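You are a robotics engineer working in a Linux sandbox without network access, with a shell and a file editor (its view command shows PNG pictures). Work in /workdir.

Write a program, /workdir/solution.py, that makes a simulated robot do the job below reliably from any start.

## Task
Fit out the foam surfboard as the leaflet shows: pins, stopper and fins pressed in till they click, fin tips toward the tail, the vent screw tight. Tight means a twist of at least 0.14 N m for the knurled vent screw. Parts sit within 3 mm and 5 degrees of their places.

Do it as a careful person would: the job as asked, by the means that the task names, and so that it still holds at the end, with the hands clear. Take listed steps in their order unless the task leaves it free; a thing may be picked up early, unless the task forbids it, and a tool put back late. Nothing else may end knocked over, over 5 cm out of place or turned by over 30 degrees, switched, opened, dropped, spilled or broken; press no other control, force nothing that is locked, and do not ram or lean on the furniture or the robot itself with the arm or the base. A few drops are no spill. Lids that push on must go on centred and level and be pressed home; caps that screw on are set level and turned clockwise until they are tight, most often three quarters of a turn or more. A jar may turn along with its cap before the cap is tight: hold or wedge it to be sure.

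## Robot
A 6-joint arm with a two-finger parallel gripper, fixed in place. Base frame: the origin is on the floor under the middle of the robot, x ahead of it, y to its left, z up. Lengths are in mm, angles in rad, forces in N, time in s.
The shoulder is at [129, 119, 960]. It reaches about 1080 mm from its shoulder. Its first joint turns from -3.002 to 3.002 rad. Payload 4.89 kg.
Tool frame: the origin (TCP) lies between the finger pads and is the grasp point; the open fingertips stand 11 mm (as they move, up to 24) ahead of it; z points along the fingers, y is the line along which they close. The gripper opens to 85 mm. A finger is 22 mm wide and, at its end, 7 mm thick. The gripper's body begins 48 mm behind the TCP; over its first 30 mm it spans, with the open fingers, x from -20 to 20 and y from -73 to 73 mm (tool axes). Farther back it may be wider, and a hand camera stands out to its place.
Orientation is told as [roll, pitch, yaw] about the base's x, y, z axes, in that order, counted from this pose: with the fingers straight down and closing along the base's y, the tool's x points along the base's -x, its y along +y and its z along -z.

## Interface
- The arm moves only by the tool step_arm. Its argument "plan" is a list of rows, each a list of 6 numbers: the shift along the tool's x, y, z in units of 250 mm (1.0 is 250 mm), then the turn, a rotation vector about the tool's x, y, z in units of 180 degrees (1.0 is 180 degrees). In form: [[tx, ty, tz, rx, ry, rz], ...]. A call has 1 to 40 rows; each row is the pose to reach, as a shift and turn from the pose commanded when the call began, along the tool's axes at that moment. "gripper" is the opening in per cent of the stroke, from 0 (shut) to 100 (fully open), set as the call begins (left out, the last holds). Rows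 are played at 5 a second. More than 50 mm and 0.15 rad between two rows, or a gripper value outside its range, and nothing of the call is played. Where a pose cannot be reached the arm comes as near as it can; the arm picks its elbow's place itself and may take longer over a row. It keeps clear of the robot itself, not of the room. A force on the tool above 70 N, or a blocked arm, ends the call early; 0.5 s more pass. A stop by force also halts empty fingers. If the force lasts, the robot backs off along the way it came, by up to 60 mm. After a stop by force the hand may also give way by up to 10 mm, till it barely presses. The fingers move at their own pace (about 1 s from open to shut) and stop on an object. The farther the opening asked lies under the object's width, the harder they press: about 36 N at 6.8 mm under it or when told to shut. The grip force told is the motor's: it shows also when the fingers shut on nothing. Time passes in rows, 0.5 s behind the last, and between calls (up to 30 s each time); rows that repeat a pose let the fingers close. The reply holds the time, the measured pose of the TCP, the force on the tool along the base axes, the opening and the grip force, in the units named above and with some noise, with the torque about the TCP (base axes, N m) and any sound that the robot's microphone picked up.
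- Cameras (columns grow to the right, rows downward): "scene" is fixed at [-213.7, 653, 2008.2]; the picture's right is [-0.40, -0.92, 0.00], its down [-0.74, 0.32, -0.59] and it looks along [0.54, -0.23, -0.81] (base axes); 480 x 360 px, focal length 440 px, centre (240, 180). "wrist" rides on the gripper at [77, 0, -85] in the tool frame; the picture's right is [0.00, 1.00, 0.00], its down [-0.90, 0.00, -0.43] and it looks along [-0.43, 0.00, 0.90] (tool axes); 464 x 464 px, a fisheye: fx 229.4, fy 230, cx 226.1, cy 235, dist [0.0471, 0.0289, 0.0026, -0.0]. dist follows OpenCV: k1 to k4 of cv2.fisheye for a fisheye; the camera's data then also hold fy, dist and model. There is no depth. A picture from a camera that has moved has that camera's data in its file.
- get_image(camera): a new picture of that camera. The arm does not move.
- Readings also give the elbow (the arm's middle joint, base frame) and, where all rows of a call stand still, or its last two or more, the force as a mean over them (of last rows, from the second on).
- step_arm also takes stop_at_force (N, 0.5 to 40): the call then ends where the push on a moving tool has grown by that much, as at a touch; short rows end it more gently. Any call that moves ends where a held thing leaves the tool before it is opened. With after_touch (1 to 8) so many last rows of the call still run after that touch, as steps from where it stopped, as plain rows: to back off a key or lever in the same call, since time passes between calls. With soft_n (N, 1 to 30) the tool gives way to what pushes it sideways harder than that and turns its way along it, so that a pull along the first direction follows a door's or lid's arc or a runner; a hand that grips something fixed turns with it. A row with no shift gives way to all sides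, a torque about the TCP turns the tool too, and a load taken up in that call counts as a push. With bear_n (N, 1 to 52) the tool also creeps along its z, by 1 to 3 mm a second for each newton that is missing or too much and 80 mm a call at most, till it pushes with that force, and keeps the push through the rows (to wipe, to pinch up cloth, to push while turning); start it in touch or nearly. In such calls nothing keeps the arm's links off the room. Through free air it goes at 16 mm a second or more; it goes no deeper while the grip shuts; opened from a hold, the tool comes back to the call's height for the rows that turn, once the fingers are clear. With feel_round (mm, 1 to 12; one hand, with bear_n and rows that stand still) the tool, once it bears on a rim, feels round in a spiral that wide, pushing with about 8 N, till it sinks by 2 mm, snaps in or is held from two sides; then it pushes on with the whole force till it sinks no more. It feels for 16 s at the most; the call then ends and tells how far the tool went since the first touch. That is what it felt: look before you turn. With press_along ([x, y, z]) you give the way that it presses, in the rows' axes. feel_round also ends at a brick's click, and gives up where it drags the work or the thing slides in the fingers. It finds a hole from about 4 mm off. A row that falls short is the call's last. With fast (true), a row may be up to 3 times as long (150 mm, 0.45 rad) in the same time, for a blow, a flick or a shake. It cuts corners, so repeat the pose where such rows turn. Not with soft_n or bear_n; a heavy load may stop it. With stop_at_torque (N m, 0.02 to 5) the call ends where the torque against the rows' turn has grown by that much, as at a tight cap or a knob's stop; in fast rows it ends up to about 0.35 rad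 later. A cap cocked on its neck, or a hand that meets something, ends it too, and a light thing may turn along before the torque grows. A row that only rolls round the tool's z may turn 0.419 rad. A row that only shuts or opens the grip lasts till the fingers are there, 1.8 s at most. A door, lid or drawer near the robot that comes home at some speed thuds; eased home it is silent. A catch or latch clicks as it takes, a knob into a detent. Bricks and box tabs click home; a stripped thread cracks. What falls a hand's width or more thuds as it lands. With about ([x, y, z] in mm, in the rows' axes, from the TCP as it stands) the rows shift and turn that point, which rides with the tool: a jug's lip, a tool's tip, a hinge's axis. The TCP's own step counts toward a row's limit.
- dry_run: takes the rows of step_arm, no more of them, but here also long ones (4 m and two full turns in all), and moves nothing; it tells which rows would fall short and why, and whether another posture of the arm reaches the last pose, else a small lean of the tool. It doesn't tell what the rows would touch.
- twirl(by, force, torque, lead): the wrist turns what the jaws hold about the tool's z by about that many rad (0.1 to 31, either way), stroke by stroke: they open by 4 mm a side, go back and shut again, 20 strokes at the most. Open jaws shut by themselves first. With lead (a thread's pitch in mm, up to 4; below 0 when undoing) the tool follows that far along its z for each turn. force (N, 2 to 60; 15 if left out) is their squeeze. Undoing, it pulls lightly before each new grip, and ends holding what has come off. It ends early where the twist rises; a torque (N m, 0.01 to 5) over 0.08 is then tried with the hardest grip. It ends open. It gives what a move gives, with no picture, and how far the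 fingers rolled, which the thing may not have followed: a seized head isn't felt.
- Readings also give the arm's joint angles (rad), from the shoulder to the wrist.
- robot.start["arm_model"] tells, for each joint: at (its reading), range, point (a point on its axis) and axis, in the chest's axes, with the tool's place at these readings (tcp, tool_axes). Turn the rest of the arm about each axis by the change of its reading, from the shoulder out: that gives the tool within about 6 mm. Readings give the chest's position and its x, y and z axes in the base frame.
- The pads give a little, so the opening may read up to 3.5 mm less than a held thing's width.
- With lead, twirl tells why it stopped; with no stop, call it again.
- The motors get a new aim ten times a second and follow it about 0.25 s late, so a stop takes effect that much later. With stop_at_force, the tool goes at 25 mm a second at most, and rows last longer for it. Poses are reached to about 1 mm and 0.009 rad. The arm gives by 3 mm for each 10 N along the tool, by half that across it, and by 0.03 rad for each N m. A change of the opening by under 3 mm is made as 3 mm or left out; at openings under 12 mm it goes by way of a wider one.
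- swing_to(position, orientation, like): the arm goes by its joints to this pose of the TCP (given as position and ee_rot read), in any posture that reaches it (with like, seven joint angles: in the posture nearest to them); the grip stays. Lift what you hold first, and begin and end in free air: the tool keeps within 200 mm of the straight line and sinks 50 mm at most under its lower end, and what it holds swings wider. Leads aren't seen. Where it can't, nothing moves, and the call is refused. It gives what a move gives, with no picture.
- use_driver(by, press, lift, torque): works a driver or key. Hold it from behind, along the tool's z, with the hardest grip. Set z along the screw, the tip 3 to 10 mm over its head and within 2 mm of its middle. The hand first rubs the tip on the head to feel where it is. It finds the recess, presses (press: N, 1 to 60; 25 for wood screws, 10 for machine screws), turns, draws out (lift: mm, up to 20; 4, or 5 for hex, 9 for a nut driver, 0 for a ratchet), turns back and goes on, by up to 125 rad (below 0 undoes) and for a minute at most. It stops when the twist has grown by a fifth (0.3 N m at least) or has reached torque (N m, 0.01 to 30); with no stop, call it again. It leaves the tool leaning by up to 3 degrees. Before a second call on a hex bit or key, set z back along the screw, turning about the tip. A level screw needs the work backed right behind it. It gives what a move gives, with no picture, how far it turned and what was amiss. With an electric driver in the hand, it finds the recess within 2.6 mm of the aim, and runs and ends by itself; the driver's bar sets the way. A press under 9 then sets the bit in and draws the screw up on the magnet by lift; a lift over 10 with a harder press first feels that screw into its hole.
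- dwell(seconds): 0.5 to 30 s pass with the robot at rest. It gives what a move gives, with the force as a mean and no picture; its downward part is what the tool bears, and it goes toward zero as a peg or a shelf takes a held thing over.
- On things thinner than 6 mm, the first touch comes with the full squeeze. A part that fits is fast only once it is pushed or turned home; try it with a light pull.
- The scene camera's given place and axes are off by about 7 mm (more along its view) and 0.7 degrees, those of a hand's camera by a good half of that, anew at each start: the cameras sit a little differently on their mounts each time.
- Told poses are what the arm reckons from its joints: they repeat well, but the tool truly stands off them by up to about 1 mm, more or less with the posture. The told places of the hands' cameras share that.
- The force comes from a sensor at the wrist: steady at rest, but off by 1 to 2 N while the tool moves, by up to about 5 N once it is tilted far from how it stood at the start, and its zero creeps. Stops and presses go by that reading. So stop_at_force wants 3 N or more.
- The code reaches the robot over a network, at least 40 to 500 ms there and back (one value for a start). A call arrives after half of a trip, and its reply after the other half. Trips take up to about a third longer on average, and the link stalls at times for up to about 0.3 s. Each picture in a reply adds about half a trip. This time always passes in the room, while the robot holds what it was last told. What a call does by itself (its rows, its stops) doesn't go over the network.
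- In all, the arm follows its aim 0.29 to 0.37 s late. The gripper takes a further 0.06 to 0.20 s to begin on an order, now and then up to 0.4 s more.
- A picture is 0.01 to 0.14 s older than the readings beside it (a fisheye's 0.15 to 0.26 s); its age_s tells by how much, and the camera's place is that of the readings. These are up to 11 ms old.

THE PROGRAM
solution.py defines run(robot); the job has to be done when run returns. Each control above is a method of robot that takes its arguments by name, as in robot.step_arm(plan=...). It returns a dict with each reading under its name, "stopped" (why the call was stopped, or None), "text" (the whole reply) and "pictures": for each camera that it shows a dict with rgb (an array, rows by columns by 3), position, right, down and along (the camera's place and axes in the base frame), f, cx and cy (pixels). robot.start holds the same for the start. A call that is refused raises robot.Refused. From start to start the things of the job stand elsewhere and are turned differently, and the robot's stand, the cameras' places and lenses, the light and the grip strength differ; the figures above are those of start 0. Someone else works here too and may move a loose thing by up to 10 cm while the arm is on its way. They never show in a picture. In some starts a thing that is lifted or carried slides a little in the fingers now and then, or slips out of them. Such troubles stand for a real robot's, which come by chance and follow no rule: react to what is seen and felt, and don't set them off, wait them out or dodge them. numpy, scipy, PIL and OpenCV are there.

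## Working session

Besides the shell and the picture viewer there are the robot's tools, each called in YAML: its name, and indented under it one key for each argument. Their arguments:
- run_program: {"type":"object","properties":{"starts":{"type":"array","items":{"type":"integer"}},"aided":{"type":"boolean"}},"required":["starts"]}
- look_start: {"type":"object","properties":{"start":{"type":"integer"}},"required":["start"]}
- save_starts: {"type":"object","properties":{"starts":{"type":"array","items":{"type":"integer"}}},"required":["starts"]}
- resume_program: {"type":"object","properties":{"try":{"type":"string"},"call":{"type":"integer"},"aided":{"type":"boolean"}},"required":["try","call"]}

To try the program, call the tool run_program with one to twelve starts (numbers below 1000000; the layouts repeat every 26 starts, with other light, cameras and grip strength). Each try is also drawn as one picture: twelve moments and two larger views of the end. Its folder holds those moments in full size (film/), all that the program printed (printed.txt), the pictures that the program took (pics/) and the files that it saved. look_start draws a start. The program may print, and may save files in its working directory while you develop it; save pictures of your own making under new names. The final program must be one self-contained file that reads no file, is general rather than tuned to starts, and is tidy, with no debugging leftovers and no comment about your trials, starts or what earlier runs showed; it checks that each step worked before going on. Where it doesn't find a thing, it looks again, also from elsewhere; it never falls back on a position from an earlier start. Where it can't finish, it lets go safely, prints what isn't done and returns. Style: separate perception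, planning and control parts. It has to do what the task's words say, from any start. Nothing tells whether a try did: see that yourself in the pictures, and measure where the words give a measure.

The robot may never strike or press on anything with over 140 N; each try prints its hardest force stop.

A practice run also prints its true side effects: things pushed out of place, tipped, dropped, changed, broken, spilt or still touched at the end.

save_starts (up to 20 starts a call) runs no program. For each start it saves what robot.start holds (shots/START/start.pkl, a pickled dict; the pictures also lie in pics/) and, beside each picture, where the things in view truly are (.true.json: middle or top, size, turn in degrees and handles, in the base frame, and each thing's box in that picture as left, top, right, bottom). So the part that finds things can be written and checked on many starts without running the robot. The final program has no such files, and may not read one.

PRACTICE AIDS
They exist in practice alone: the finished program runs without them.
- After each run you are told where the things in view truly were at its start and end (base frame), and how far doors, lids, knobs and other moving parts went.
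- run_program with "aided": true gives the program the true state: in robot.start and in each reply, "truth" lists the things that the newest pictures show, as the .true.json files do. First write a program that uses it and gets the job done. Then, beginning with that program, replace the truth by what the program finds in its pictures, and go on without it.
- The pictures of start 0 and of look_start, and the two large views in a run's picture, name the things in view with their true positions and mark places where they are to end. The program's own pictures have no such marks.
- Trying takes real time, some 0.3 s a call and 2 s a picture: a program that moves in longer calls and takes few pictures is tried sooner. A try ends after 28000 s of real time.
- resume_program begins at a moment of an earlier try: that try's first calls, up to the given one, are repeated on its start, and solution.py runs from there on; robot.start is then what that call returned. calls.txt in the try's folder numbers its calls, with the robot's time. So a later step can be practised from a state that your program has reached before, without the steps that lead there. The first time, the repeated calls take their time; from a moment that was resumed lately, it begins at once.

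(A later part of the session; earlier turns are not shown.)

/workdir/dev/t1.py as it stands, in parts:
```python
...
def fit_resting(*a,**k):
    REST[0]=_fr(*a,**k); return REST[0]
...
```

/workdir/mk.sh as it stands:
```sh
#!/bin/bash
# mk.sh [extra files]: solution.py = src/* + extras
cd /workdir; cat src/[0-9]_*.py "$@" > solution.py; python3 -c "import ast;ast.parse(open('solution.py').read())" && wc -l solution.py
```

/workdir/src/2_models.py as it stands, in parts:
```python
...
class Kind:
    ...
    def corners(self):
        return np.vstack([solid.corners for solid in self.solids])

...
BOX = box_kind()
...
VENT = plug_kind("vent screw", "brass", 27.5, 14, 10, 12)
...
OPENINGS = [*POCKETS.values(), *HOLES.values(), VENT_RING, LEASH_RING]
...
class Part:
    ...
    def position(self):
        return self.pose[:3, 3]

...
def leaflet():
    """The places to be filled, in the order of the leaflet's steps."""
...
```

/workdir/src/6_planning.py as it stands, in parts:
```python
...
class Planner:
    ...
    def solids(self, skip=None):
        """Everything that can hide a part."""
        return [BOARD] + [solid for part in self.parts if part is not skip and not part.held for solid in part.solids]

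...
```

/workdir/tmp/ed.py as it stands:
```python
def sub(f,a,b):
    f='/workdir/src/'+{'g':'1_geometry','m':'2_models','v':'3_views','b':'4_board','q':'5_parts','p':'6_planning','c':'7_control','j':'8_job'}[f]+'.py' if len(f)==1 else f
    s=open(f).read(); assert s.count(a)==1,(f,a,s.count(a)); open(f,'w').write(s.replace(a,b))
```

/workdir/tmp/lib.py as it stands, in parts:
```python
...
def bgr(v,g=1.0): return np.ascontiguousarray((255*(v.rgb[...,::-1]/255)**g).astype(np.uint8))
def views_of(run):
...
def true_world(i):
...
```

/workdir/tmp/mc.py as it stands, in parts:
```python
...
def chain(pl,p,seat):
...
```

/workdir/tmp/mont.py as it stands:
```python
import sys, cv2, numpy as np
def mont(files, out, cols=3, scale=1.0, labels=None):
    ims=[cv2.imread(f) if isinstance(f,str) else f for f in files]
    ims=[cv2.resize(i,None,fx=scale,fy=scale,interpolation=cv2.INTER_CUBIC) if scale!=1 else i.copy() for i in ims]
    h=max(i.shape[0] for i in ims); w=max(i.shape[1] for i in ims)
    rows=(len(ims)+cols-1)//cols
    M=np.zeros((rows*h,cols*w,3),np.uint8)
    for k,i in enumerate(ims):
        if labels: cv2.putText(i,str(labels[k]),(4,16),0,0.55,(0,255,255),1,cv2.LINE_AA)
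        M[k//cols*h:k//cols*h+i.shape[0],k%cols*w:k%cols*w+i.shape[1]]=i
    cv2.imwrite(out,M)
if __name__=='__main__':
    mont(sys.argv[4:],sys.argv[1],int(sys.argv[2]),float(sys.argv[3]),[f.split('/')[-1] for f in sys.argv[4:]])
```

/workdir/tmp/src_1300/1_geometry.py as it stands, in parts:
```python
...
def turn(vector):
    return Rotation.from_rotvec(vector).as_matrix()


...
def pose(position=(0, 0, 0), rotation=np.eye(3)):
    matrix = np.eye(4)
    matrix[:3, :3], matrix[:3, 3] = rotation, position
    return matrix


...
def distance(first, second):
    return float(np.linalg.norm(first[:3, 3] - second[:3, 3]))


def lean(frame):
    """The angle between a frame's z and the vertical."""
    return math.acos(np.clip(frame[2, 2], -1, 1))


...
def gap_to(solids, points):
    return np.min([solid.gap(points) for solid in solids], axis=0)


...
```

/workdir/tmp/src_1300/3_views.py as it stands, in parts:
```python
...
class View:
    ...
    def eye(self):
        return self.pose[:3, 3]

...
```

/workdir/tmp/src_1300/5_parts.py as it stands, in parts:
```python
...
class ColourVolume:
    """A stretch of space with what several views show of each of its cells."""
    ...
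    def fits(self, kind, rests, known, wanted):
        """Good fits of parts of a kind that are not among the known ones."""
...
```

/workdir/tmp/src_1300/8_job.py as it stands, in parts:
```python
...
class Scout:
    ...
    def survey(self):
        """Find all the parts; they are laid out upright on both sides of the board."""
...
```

run_program:
  starts: [421,333,361,319,424,425,426,427,428,429]

```text
start 421: the program ran to its end; ended at 1166 s after 599 calls; force stops 0; side effects: none; picture: runs/060_start421/film.png
truly, at the start (base frame, mm): fin box middle [648.0, 69.0, 752.0], turned -81.0 degrees; fin box middle [660.0, 162.0, 752.0], turned -108.0 degrees; fin box middle [665.0, 246.0, 752.0], turned -85.0 degrees; push pin middle [641.0, -395.0, 765.0], turned -90.0 degrees; push pin middle [641.0, -455.0, 765.0], turned -90.0 degrees; push pin middle [691.0, -395.0, 765.0], turned -90.0 degrees; push pin middle [691.0, -455.0, 765.0], turned -90.0 degrees; push pin middle [741.0, -395.0, 765.0], turned -90.0 degrees; push pin middle [741.0, -455.0, 765.0], turned -90.0 degrees; knurled vent screw middle [796.0, -395.0, 769.0], turned -90.0 degrees; leash stopper middle [796.0, -455.0, 768.0], turned -90.0 degrees; centre fin middle [821.0, 250.0, 810.0], turned -90.0 degrees; side fin middle [821.0, 190.0, 805.0], turned -90.0 degrees; side fin middle [821.0, 130.0, 805.0], turned -90.0 degrees
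truly, at the end (base frame, mm): fin box middle [811.0, -252.0, 826.0], turned -90.0 degrees; fin box middle [691.0, -130.0, 826.0], turned -90.0 degrees; fin box middle [811.0, -8.0, 826.0], turned -90.0 degrees; push pin middle [627.0, -130.0, 835.0], turned -90.0 degrees; push pin middle [875.0, -252.0, 835.0], turned -90.0 degrees; push pin middle [747.0, -8.0, 835.0], turned -90.0 degrees; push pin middle [747.0, -252.0, 835.0], turned -90.0 degrees; push pin middle [755.0, -130.0, 835.0], turned -90.0 degrees; push pin middle [875.0, -8.0, 835.0], turned -90.0 degrees; knurled vent screw middle [846.0, -130.0, 831.0], turned -90.0 degrees; leash stopper middle [651.0, -210.0, 830.0], turned -90.0 degrees; centre fin middle [681.0, -130.0, 886.0], turned -90.0 degrees; side fin middle [801.0, -8.0, 881.0], turned -90.0 degrees; side fin middle [801.0, -252.0, 881.0], turned -90.0 degrees
The board is fitted out.

start 333: the program ran to its end; ended at 1085 s after 616 calls; force stops 0; side effects: none; picture: runs/060_start333/film.png
truly, at the start (base frame, mm): fin box middle [382.0, 524.0, 752.0], turned -46.0 degrees; fin box middle [337.0, 590.0, 752.0], turned -35.0 degrees; fin box middle [281.0, 641.0, 752.0], turned -44.0 degrees; push pin middle [732.0, 174.0, 765.0], turned -45.0 degrees; push pin middle [775.0, 132.0, 765.0], turned -45.0 degrees; push pin middle [768.0, 210.0, 765.0], turned -45.0 degrees; push pin middle [810.0, 167.0, 765.0], turned -45.0 degrees; push pin middle [803.0, 245.0, 765.0], turned -45.0 degrees; push pin middle [846.0, 203.0, 765.0], turned -45.0 degrees; knurled vent screw middle [842.0, 284.0, 769.0], turned -45.0 degrees; leash stopper middle [884.0, 241.0, 768.0], turned -45.0 degrees; centre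 fin middle [403.0, 757.0, 810.0], turned -45.0 degrees; side fin middle [446.0, 715.0, 805.0], turned -45.0 degrees; side fin middle [488.0, 673.0, 805.0], turned -45.0 degrees
truly, at the end (base frame, mm): fin box middle [751.0, 395.0, 826.0], turned -45.0 degrees; fin box middle [581.0, 397.0, 826.0], turned -45.0 degrees; fin box middle [579.0, 568.0, 826.0], turned -45.0 degrees; push pin middle [535.0, 352.0, 835.0], turned -45.0 degrees; push pin middle [797.0, 441.0, 835.0], turned -45.0 degrees; push pin middle [534.0, 523.0, 835.0], turned -45.0 degrees; push pin middle [706.0, 350.0, 835.0], turned -45.0 degrees; push pin middle [626.0, 442.0, 835.0], turned -45.0 degrees; push pin middle [624.0, 613.0, 835.0], turned -46.0 degrees; knurled vent screw middle [690.0, 507.0, 831.0], turned -43.0 degrees; leash stopper middle [609.0, 312.0, 830.0], turned -45.0 degrees; centre fin middle [573.0, 390.0, 886.0], turned -45.0 degrees; side fin middle [572.0, 561.0, 881.0], turned -45.0 degrees; side fin middle [744.0, 388.0, 881.0], turned -45.0 degrees
centre fin box: the fin box was moved
The board is fitted out.

start 361: the program ran to its end; ended at 1006 s after 571 calls; force stops 0; side effects: none; picture: runs/060_start361/film.png
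truly, at the start (base frame, mm): fin box middle [411.0, 520.0, 752.0], turned -40.0 degrees; fin box middle [370.0, 575.0, 752.0], turned -47.0 degrees; fin box middle [266.0, 663.0, 752.0], turned -54.0 degrees; push pin middle [733.0, 174.0, 765.0], turned -45.0 degrees; push pin middle [775.0, 132.0, 765.0], turned -45.0 degrees; push pin middle [768.0, 209.0, 765.0], turned -45.0 degrees; push pin middle [810.0, 167.0, 765.0], turned -45.0 degrees; push pin middle [803.0, 245.0, 765.0], turned -45.0 degrees; push pin middle [846.0, 202.0, 765.0], turned -45.0 degrees; knurled vent screw middle [842.0, 284.0, 769.0], turned -45.0 degrees; leash stopper middle [885.0, 241.0, 768.0], turned -45.0 degrees; centre fin middle [404.0, 757.0, 810.0], turned -45.0 degrees; side fin middle [446.0, 715.0, 805.0], turned -45.0 degrees; side fin middle [489.0, 672.0, 805.0], turned -45.0 degrees
truly, at the end (base frame, mm): fin box middle [752.0, 395.0, 826.0], turned -45.0 degrees; fin box middle [581.0, 397.0, 826.0], turned -45.0 degrees; fin box middle [579.0, 568.0, 826.0], turned -45.0 degrees; push pin middle [535.0, 351.0, 835.0], turned -45.0 degrees; push pin middle [797.0, 441.0, 835.0], turned -45.0 degrees; push pin middle [534.0, 523.0, 835.0], turned -46.0 degrees; push pin middle [706.0, 350.0, 835.0], turned -45.0 degrees; push pin middle [626.0, 442.0, 835.0], turned -46.0 degrees; push pin middle [624.0, 613.0, 835.0], turned -45.0 degrees; knurled vent screw middle [690.0, 506.0, 831.0], turned -44.0 degrees; leash stopper middle [609.0, 312.0, 830.0], turned -45.0 degrees; centre fin middle [573.0, 390.0, 886.0], turned -45.0 degrees; side fin middle [572.0, 561.0, 881.0], turned -45.0 degrees; side fin middle [745.0, 388.0, 881.0], turned -45.0 degrees
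The board is fitted out.

start 319: the program ran to its end; ended at 951 s after 584 calls; force stops 0; side effects: none; picture: runs/060_start319/film.png
truly, at the start (base frame, mm): fin box middle [392.0, 531.0, 752.0], turned -53.0 degrees; fin box middle [339.0, 574.0, 752.0], turned -46.0 degrees; fin box middle [294.0, 634.0, 752.0], turned -52.0 degrees; push pin middle [733.0, 174.0, 765.0], turned -45.0 degrees; push pin middle [775.0, 132.0, 765.0], turned -45.0 degrees; push pin middle [768.0, 209.0, 765.0], turned -45.0 degrees; push pin middle [803.0, 245.0, 765.0], turned -45.0 degrees; knurled vent screw middle [842.0, 284.0, 769.0], turned -45.0 degrees; centre fin middle [404.0, 757.0, 810.0], turned -45.0 degrees; side fin middle [446.0, 715.0, 805.0], turned -45.0 degrees; side fin middle [489.0, 672.0, 805.0], turned -45.0 degrees
truly, at the end (base frame, mm): fin box middle [581.0, 397.0, 826.0], turned -45.0 degrees; fin box middle [579.0, 568.0, 826.0], turned -45.0 degrees; fin box middle [751.0, 395.0, 826.0], turned -45.0 degrees; push pin middle [535.0, 351.0, 835.0], turned -46.0 degrees; push pin middle [797.0, 441.0, 835.0], turned -46.0 degrees; push pin middle [534.0, 523.0, 835.0], turned -45.0 degrees; push pin middle [706.0, 350.0, 835.0], turned -45.0 degrees; push pin middle [626.0, 442.0, 835.0], turned -45.0 degrees; push pin middle [624.0, 613.0, 835.0], turned -45.0 degrees; knurled vent screw middle [690.0, 506.0, 831.0], turned -44.0 degrees; leash stopper middle [609.0, 312.0, 830.0], turned -45.0 degrees; centre fin middle [573.0, 390.0, 886.0], turned -45.0 degrees; side fin middle [572.0, 561.0, 881.0], turned -44.0 degrees; side fin middle [745.0, 388.0, 881.0], turned -45.0 degrees
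right fin box: the fin box was moved
The board is fitted out.

start 424: the program ran to its end; ended at 987 s after 578 calls; force stops 0; side effects: none; picture: runs/060_start424/film.png
truly, at the start (base frame, mm): fin box middle [416.0, 522.0, 752.0], turned -37.0 degrees; fin box middle [330.0, 580.0, 752.0], turned -56.0 degrees; fin box middle [274.0, 642.0, 752.0], turned -43.0 degrees; push pin middle [732.0, 174.0, 765.0], turned -45.0 degrees; push pin middle [775.0, 132.0, 765.0], turned -45.0 degrees; push pin middle [768.0, 210.0, 765.0], turned -45.0 degrees; push pin middle [810.0, 167.0, 765.0], turned -45.0 degrees; push pin middle [803.0, 245.0, 765.0], turned -45.0 degrees; push pin middle [846.0, 203.0, 765.0], turned -45.0 degrees; knurled vent screw middle [842.0, 284.0, 769.0], turned -45.0 degrees; leash stopper middle [884.0, 241.0, 768.0], turned -45.0 degrees; centre fin middle [403.0, 757.0, 810.0], turned -45.0 degrees; side fin middle [446.0, 715.0, 805.0], turned -45.0 degrees; side fin middle [488.0, 673.0, 805.0], turned -45.0 degrees
truly, at the end (base frame, mm): fin box middle [752.0, 396.0, 826.0], turned -45.0 degrees; fin box middle [580.0, 397.0, 826.0], turned -45.0 degrees; fin box middle [579.0, 568.0, 826.0], turned -45.0 degrees; push pin middle [535.0, 352.0, 835.0], turned -45.0 degrees; push pin middle [797.0, 441.0, 835.0], turned -44.0 degrees; push pin middle [534.0, 523.0, 835.0], turned -45.0 degrees; push pin middle [706.0, 350.0, 835.0], turned -45.0 degrees; push pin middle [626.0, 442.0, 835.0], turned -45.0 degrees; push pin middle [624.0, 613.0, 835.0], turned -46.0 degrees; knurled vent screw middle [690.0, 507.0, 831.0], turned -45.0 degrees; leash stopper middle [609.0, 312.0, 830.0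], turned -45.0 degrees; centre fin middle [573.0, 390.0, 886.0], turned -45.0 degrees; side fin middle [572.0, 561.0, 881.0], turned -45.0 degrees; side fin middle [744.0, 389.0, 881.0], turned -45.0 degrees
The board is fitted out.

start 425: the program ran to its end; ended at 964 s after 549 calls; force stops 0; side effects: none; picture: runs/060_start425/film.png
truly, at the start (base frame, mm): fin box middle [401.0, 540.0, 752.0], turned -48.0 degrees; fin box middle [340.0, 588.0, 752.0], turned -55.0 degrees; fin box middle [274.0, 643.0, 752.0], turned -29.0 degrees; push pin middle [733.0, 174.0, 765.0], turned -45.0 degrees; push pin middle [768.0, 209.0, 765.0], turned -45.0 degrees; push pin middle [803.0, 245.0, 765.0], turned -45.0 degrees; push pin middle [846.0, 202.0, 765.0], turned -45.0 degrees; knurled vent screw middle [842.0, 284.0, 769.0], turned -45.0 degrees; leash stopper middle [885.0, 241.0, 768.0], turned -45.0 degrees; centre fin middle [404.0, 757.0, 810.0], turned -45.0 degrees; side fin middle [446.0, 715.0, 805.0], turned -45.0 degrees; side fin middle [489.0, 672.0, 805.0], turned -45.0 degrees
truly, at the end (base frame, mm): fin box middle [581.0, 397.0, 826.0], turned -45.0 degrees; fin box middle [579.0, 568.0, 826.0], turned -45.0 degrees; fin box middle [752.0, 395.0, 826.0], turned -45.0 degrees; push pin middle [535.0, 351.0, 835.0], turned -45.0 degrees; push pin middle [797.0, 441.0, 835.0], turned -44.0 degrees; push pin middle [534.0, 523.0, 835.0], turned -45.0 degrees; push pin middle [706.0, 350.0, 835.0], turned -45.0 degrees; push pin middle [626.0, 442.0, 835.0], turned -44.0 degrees; push pin middle [624.0, 613.0, 835.0], turned -45.0 degrees; knurled vent screw middle [690.0, 506.0, 831.0], turned -44.0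 degrees; leash stopper middle [609.0, 312.0, 830.0], turned -45.0 degrees; centre fin middle [573.0, 390.0, 886.0], turned -45.0 degrees; side fin middle [572.0, 561.0, 881.0], turned -45.0 degrees; side fin middle [745.0, 388.0, 881.0], turned -45.0 degrees
The board is fitted out.

start 426: the program ran to its end; ended at 1103 s after 632 calls; force stops 0; side effects: none; picture: runs/060_start426/film.png
truly, at the start (base frame, mm): fin box middle [639.0, 72.0, 752.0], turned -96.0 degrees; fin box middle [562.0, 152.0, 752.0], turned -93.0 degrees; fin box middle [561.0, 290.0, 752.0], turned -99.0 degrees; push pin middle [541.0, -395.0, 765.0], turned -90.0 degrees; push pin middle [541.0, -455.0, 765.0], turned -90.0 degrees; push pin middle [591.0, -395.0, 765.0], turned -90.0 degrees; push pin middle [591.0, -455.0, 765.0], turned -90.0 degrees; push pin middle [641.0, -395.0, 765.0], turned -90.0 degrees; push pin middle [641.0, -455.0, 765.0], turned -90.0 degrees; knurled vent screw middle [696.0, -395.0, 769.0], turned -90.0 degrees; leash stopper middle [696.0, -455.0, 768.0], turned -90.0 degrees; centre fin middle [721.0, 250.0, 810.0], turned -90.0 degrees; side fin middle [721.0, 190.0, 805.0], turned -90.0 degrees; side fin middle [721.0, 130.0, 805.0], turned -90.0 degrees
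truly, at the end (base frame, mm): fin box middle [711.0, -252.0, 826.0], turned -90.0 degrees; fin box middle [591.0, -130.0, 826.0], turned -90.0 degrees; fin box middle [711.0, -8.0, 826.0], turned -90.0 degrees; push pin middle [527.0, -130.0, 835.0], turned -90.0 degrees; push pin middle [775.0, -252.0, 835.0], turned -90.0 degrees; push pin middle [647.0, -8.0, 835.0], turned -90.0 degrees; push pin middle [647.0, -252.0, 835.0], turned -90.0 degrees; push pin middle [655.0, -130.0, 835.0], turned -90.0 degrees; push pin middle [775.0, -8.0, 835.0], turned -178.0 degrees; knurled vent screw middle [746.0, -130.0, 831.0], turned -88.0 degrees; leash stopper middle [551.0, -210.0, 830.0], turned -90.0 degrees; centre fin middle [581.0, -130.0, 886.0], turned -90.0 degrees; side fin middle [701.0, -8.0, 881.0], turned -90.0 degrees; side fin middle [701.0, -252.0, 881.0], turned -90.0 degrees
left front pin: the part slipped out of the fingers
The board is fitted out.

start 427: the program ran to its end; ended at 1020 s after 576 calls; force stops 0; side effects: none; picture: runs/060_start427/film.png
truly, at the start (base frame, mm): fin box middle [675.0, 55.0, 752.0], turned -88.0 degrees; fin box middle [650.0, 132.0, 752.0], turned -79.0 degrees; fin box middle [644.0, 231.0, 752.0], turned -88.0 degrees; push pin middle [641.0, -395.0, 765.0], turned -90.0 degrees; push pin middle [641.0, -455.0, 765.0], turned -90.0 degrees; push pin middle [691.0, -395.0, 765.0], turned -90.0 degrees; push pin middle [691.0, -455.0, 765.0], turned -90.0 degrees; push pin middle [741.0, -395.0, 765.0], turned -90.0 degrees; push pin middle [741.0, -455.0, 765.0], turned -90.0 degrees; knurled vent screw middle [796.0, -395.0, 769.0], turned -90.0 degrees; leash stopper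 middle [796.0, -455.0, 768.0], turned -90.0 degrees; centre fin middle [821.0, 250.0, 810.0], turned -90.0 degrees; side fin middle [821.0, 190.0, 805.0], turned -90.0 degrees; side fin middle [821.0, 130.0, 805.0], turned -90.0 degrees
truly, at the end (base frame, mm): fin box middle [811.0, -252.0, 826.0], turned -90.0 degrees; fin box middle [691.0, -130.0, 826.0], turned -90.0 degrees; fin box middle [811.0, -8.0, 826.0], turned -90.0 degrees; push pin middle [627.0, -130.0, 835.0], turned -112.0 degrees; push pin middle [875.0, -252.0, 835.0], turned -90.0 degrees; push pin middle [747.0, -8.0, 835.0], turned -90.0 degrees; push pin middle [747.0, -252.0, 835.0], turned -90.0 degrees; push pin middle [755.0, -130.0, 835.0], turned -90.0 degrees; push pin middle [875.0, -8.0, 835.0], turned -90.0 degrees; knurled vent screw middle [846.0, -130.0, 831.0], turned -86.0 degrees; leash stopper middle [651.0, -210.0, 830.0], turned -90.0 degrees; centre fin middle [681.0, -130.0, 886.0], turned -90.0 degrees; side fin middle [801.0, -8.0, 881.0], turned -90.0 degrees; side fin middle [801.0, -252.0, 881.0], turned -90.0 degrees
The board is fitted out.

start 428: the program ran to its end; ended at 584 s after 445 calls; force stops 0; side effects: none; picture: runs/060_start428/film.png
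truly, at the start (base frame, mm): fin box middle [386.0, 554.0, 752.0], turned -45.0 degrees; fin box middle [331.0, 597.0, 752.0], turned -44.0 degrees; fin box middle [280.0, 637.0, 752.0], turned -45.0 degrees; push pin middle [732.0, 174.0, 765.0], turned -45.0 degrees; push pin middle [775.0, 132.0, 765.0], turned -45.0 degrees; push pin middle [768.0, 210.0, 765.0], turned -45.0 degrees; push pin middle [810.0, 167.0, 765.0], turned -45.0 degrees; push pin middle [803.0, 245.0, 765.0], turned -45.0 degrees; push pin middle [846.0, 203.0, 765.0], turned -45.0 degrees; knurled vent screw middle [842.0, 284.0, 769.0], turned -45.0 degrees; leash stopper middle [884.0, 241.0, 768.0], turned -45.0 degrees; centre fin middle [403.0, 757.0, 810.0], turned -45.0 degrees; side fin middle [446.0, 715.0, 805.0], turned -45.0 degrees; side fin middle [488.0, 673.0, 805.0], turned -45.0 degrees
truly, at the end (base frame, mm): fin box middle [580.0, 397.0, 826.0], turned -45.0 degrees; fin box middle [579.0, 568.0, 826.0], turned -45.0 degrees; fin box middle [751.0, 396.0, 826.0], turned -45.0 degrees; push pin middle [535.0, 352.0, 835.0], turned -45.0 degrees; push pin middle [797.0, 441.0, 835.0], turned -45.0 degrees; push pin middle [534.0, 523.0, 835.0], turned -45.0 degrees; push pin middle [706.0, 350.0, 835.0], turned -45.0 degrees; push pin middle [626.0, 442.0, 835.0], turned -45.0 degrees; push pin middle [624.0, 613.0, 835.0], turned -45.0 degrees; knurled vent screw middle [775.0, 354.0, 753.0], turned -47.0 degrees; leash stopper middle [884.0, 241.0, 768.0], turned -45.0 degrees; centre fin middle [403.0, 757.0, 810.0], turned -45.0 degrees; side fin middle [446.0, 715.0, 805.0], turned -45.0 degrees; side fin middle [488.0, 673.0, 805.0], turned -45.0 degrees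; leaflet middle [1143.0, 351.0, 873.0], turned -30.0 degrees
vent screw: the part slipped out of the fingers
Stopped: the vent screw lies where the fingers cannot take it
Not done: vent screw, leash stopper, right fin, left fin, centre fin

start 429: the program ran to its end; ended at 1155 s after 643 calls; force stops 0; side effects: none; picture: runs/060_start429/film.png
truly, at the start (base frame, mm): fin box middle [385.0, 540.0, 752.0], turned -39.0 degrees; fin box middle [344.0, 598.0, 752.0], turned -45.0 degrees; fin box middle [292.0, 632.0, 752.0], turned -43.0 degrees; push pin middle [733.0, 174.0, 765.0], turned -45.0 degrees; push pin middle [775.0, 132.0, 765.0], turned -45.0 degrees; push pin middle [768.0, 209.0, 765.0], turned -45.0 degrees; push pin middle [810.0, 167.0, 765.0], turned -45.0 degrees; push pin middle [803.0, 245.0, 765.0], turned -45.0 degrees; push pin middle [846.0, 202.0, 765.0], turned -45.0 degrees; knurled vent screw middle [842.0, 284.0, 769.0], turned -45.0 degrees; leash stopper middle [885.0, 241.0, 768.0], turned -45.0 degrees; centre fin middle [404.0, 757.0, 810.0], turned -45.0 degrees; side fin middle [446.0, 715.0, 805.0], turned -45.0 degrees; side fin middle [489.0, 672.0, 805.0], turned -45.0 degrees
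truly, at the end (base frame, mm): fin box middle [581.0, 396.0, 826.0], turned -45.0 degrees; fin box middle [579.0, 568.0, 826.0], turned -45.0 degrees; fin box middle [752.0, 395.0, 826.0], turned -45.0 degrees; push pin middle [535.0, 351.0, 835.0], turned -26.0 degrees; push pin middle [797.0, 441.0, 835.0], turned -44.0 degrees; push pin middle [534.0, 523.0, 835.0], turned -60.0 degrees; push pin middle [706.0, 350.0, 835.0], turned -46.0 degrees; push pin middle [626.0, 442.0, 835.0], turned -45.0 degrees; push pin middle [624.0, 613.0, 835.0], turned -46.0 degrees; knurled vent screw middle [690.0, 506.0, 831.0], turned -44.0 degrees; leash stopper middle [609.0, 312.0, 830.0], turned -45.0 degrees; centre fin middle [573.0, 390.0, 886.0], turned -45.0 degrees; side fin middle [572.0, 561.0, 881.0], turned -45.0 degrees; side fin middle [745.0, 388.0, 881.0], turned -45.0 degrees
centre fin: the part slipped out of the fingers
The board is fitted out.
```

```bash
cd /workdir && grep "examine q\|> move\|!!\|> fill\|> scan\|^look" runs/060_start428/log.txt | tail -16 | cut -c1-130; ls runs/060_start428/*.pkl; cd tmp; python3 - <<'EOF'
from lib import *
V=views_of('060_start428'); n=len(V)
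mont([bgr(V[i],0.75) for i in (n-5,n-2,n-1)],'/workdir/tmp/m1.png',3,1.0,range(3)); print([V[i].eye.round() for i in (n-5,n-2,n-1)])
EOF
ls *.py | tr '\n' ' '
```

```text
look 79 peek < scan < g < search
look 80 peek < close_views < examine < g
look 81 peek < close_views < examine < g
!! examine Lost('the vent screw is not where it was')
> scan 60 -310 ['vent screw']
look 82 peek < scan < g < search
look 83 peek < scan < g < search
look 84 peek < scan < g < search
look 85 peek < scan < g < search
look 86 peek < close_views < examine < g
look 87 peek < close_views < examine < g
= examine q0.92 vent screw [107.6, -166.6, -82.0] h0.0 lean0.0 true-est None
look 88 peek < close_views < examine < g
look 89 peek < close_views < examine < g
= examine q0.89 vent screw [107.0, -167.5, -79.6] h0.0 lean0.0 true-est None
!! fill Unfinished('the vent screw lies where the fingers cannot take it')
runs/060_start428/none_90.pkl
runs/060_start428/views.pkl
[array([ -72., -394.,  293.]), array([  61., -100.,  143.]), array([  60., -240.,   97.])]
a1.py a10.py a11.py a12.py a13.py a14.py a15.py a16.py a17.py a18.py a2.py a3.py a4.py a5.py a6.py a7.py a8.py a9.py as1.py b1.py b2.py bx.py c1.py cal1.py cfg.py e1.py ed.py ex1.py ex2.py ex3.py f1.py f2.py f403.py f403b.py f413.py h1.py h2.py h3.py h4.py k1.py lib.py mc.py mont.py p1.py p2.py pk.py q1.py q2.py s1.py s2.py s3.py s4.py s5.py st1.py st2.py st3.py st4.py st5.py v1.py 
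```

View /workdir/tmp/m1.png

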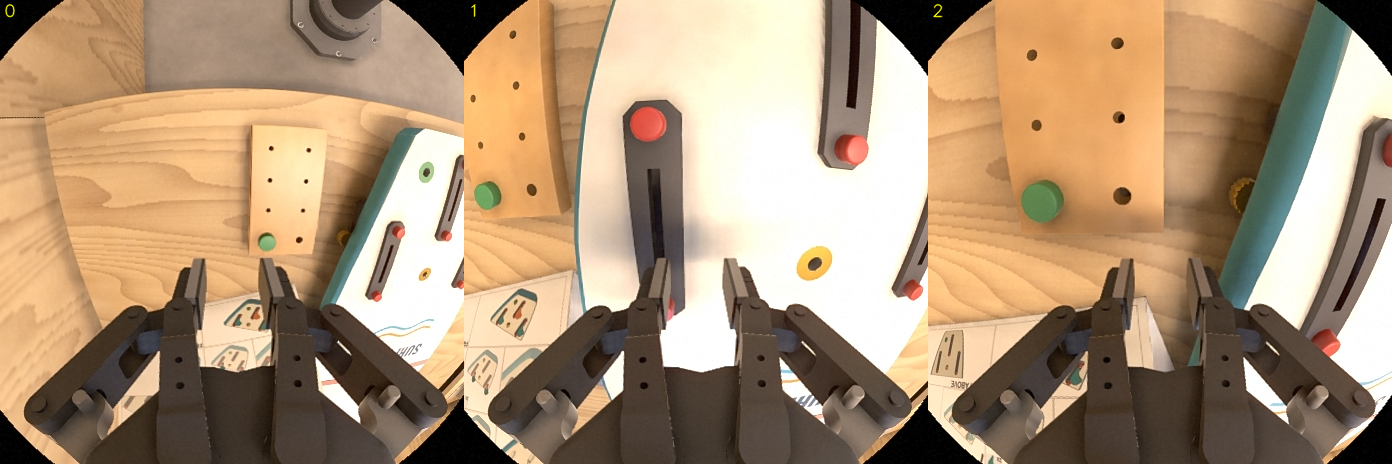

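```bash
cd /workdir/tmp; cat > v428.py <<'EOF'
from mc import *
def world(x,y,rest,yaw=0,step=9,lay=12):
    pl=true_world(lay); seats=leaflet()
    for i,seat in enumerate(seats[:step+1]):
        p=min([p for p in pl.parts if p.kind is seat.kind and p not in [s.part for s in seats]],key=lambda p:distance(p.pose,seat.pose))
        if i<step: p.pose=seat.pose; seat.part=p
    R=turn(Z*yaw)@turn(Y*rest); p.pose=pose((x,y,pl.bench-(p.kind.corners@R[2]).min()),R); return pl,p,seat
if __name__=='__main__':
    for x,y in ((107,-167),(107,-175),(107,-185),(107,-195),(50,-155),(50,-165),(0,-140),(0,-150)):
        pl,p,seat=world(x,y,math.pi); t=time.time(); print(x,y,chain(pl,p,seat),round(time.time()-t),flush=True)
    print([f.bounds for f in pl.floors[1:2]])
EOF
timeout 560 python3 v428.py
```

```text
107 -167 (False, ['NONE']) 9
107 -175 (False, ['NONE']) 9
107 -185 (True, ['drag(38>38)', 'lay(29>60)', 'stick(48>41)', 'fit(0>0)']) 12
107 -195 (True, ['drag(29>29)', 'lay(38>51)', 'stick(48>41)', 'fit(0>0)']) 10
50 -155 (False, ['NONE']) 9
50 -165 (False, ['NONE']) 9
0 -140 (False, ['NONE']) 9
0 -150 (False, ['NONE']) 9
[(array([ -79., -360.,  -99.]), array([ 140.  , -231.25,  -62.5 ]))]
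```

```bash
cd /workdir && python3 - <<'EOF'
import sys; sys.path.insert(0,'/workdir/tmp')
from ed import sub
sub('q','''        sunk = part.kind is not BOX
    else:
        sunk = any(math.dist(part.position[:2], spot) < 25 for spot in OPENINGS)
    if gap_to(solids + floors, part.exposed if sunk else points).min() < -5:
''','''        sunk = part.kind is not BOX and (not floors or gap_to(floors[1:], part.position) < 22)
    else:
        sunk = any(math.dist(part.position[:2], spot) < 25 for spot in OPENINGS)
    balanced = part.kind.form == "plug" and lean(part.pose) < 0.1 and not sunk
    if balanced or gap_to(solids + floors, part.exposed if sunk else points).min() < -5:
''')
sub('q','''    """Whether a part rests on something, and is sunk into nothing but a holder or an opening of the deck."""
''','''    """Whether a part rests on something, and is sunk into nothing but a holder or an opening of the deck.

    The floors are the bench and then the holders; none are known before the first survey.
    """
''')
EOF
cd tmp; cat > v428b.py <<'EOF'
from v428 import *
V=views_of('060_start428'); pl,p,seat=world(107,-167,math.pi); pl.parts.remove(p)
vol=ColourVolume(V[82:86],np.array([60-190,-310-170,-100]),(60+150,-310+170,60),4,pl.solids(),pl.floors)
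for f in vol.fits(VENT,VENT.rests,pl.parts,1):
    g=fit_resting(Part(VENT,f.pose),V[86:88],pl.solids()); print(round(f.quality,2),f.pose[:3,3].round(),round(math.degrees(lean(f.pose))),'->',round(g.quality,2),g.pose[:3,3].round(),round(math.degrees(lean(g.pose))))
EOF
python3 v428b.py; cd ..; ./mk.sh dev/log.py dev/t1.py
```

```text
0.76 [ 104. -163.  -75.] 90 -> 0.67 [ 103. -166.  -68.] 90
0.92 [ 107. -166.  -68.] 180 -> 0.92 [ 108. -166.  -70.] 180
2052 solution.py
```

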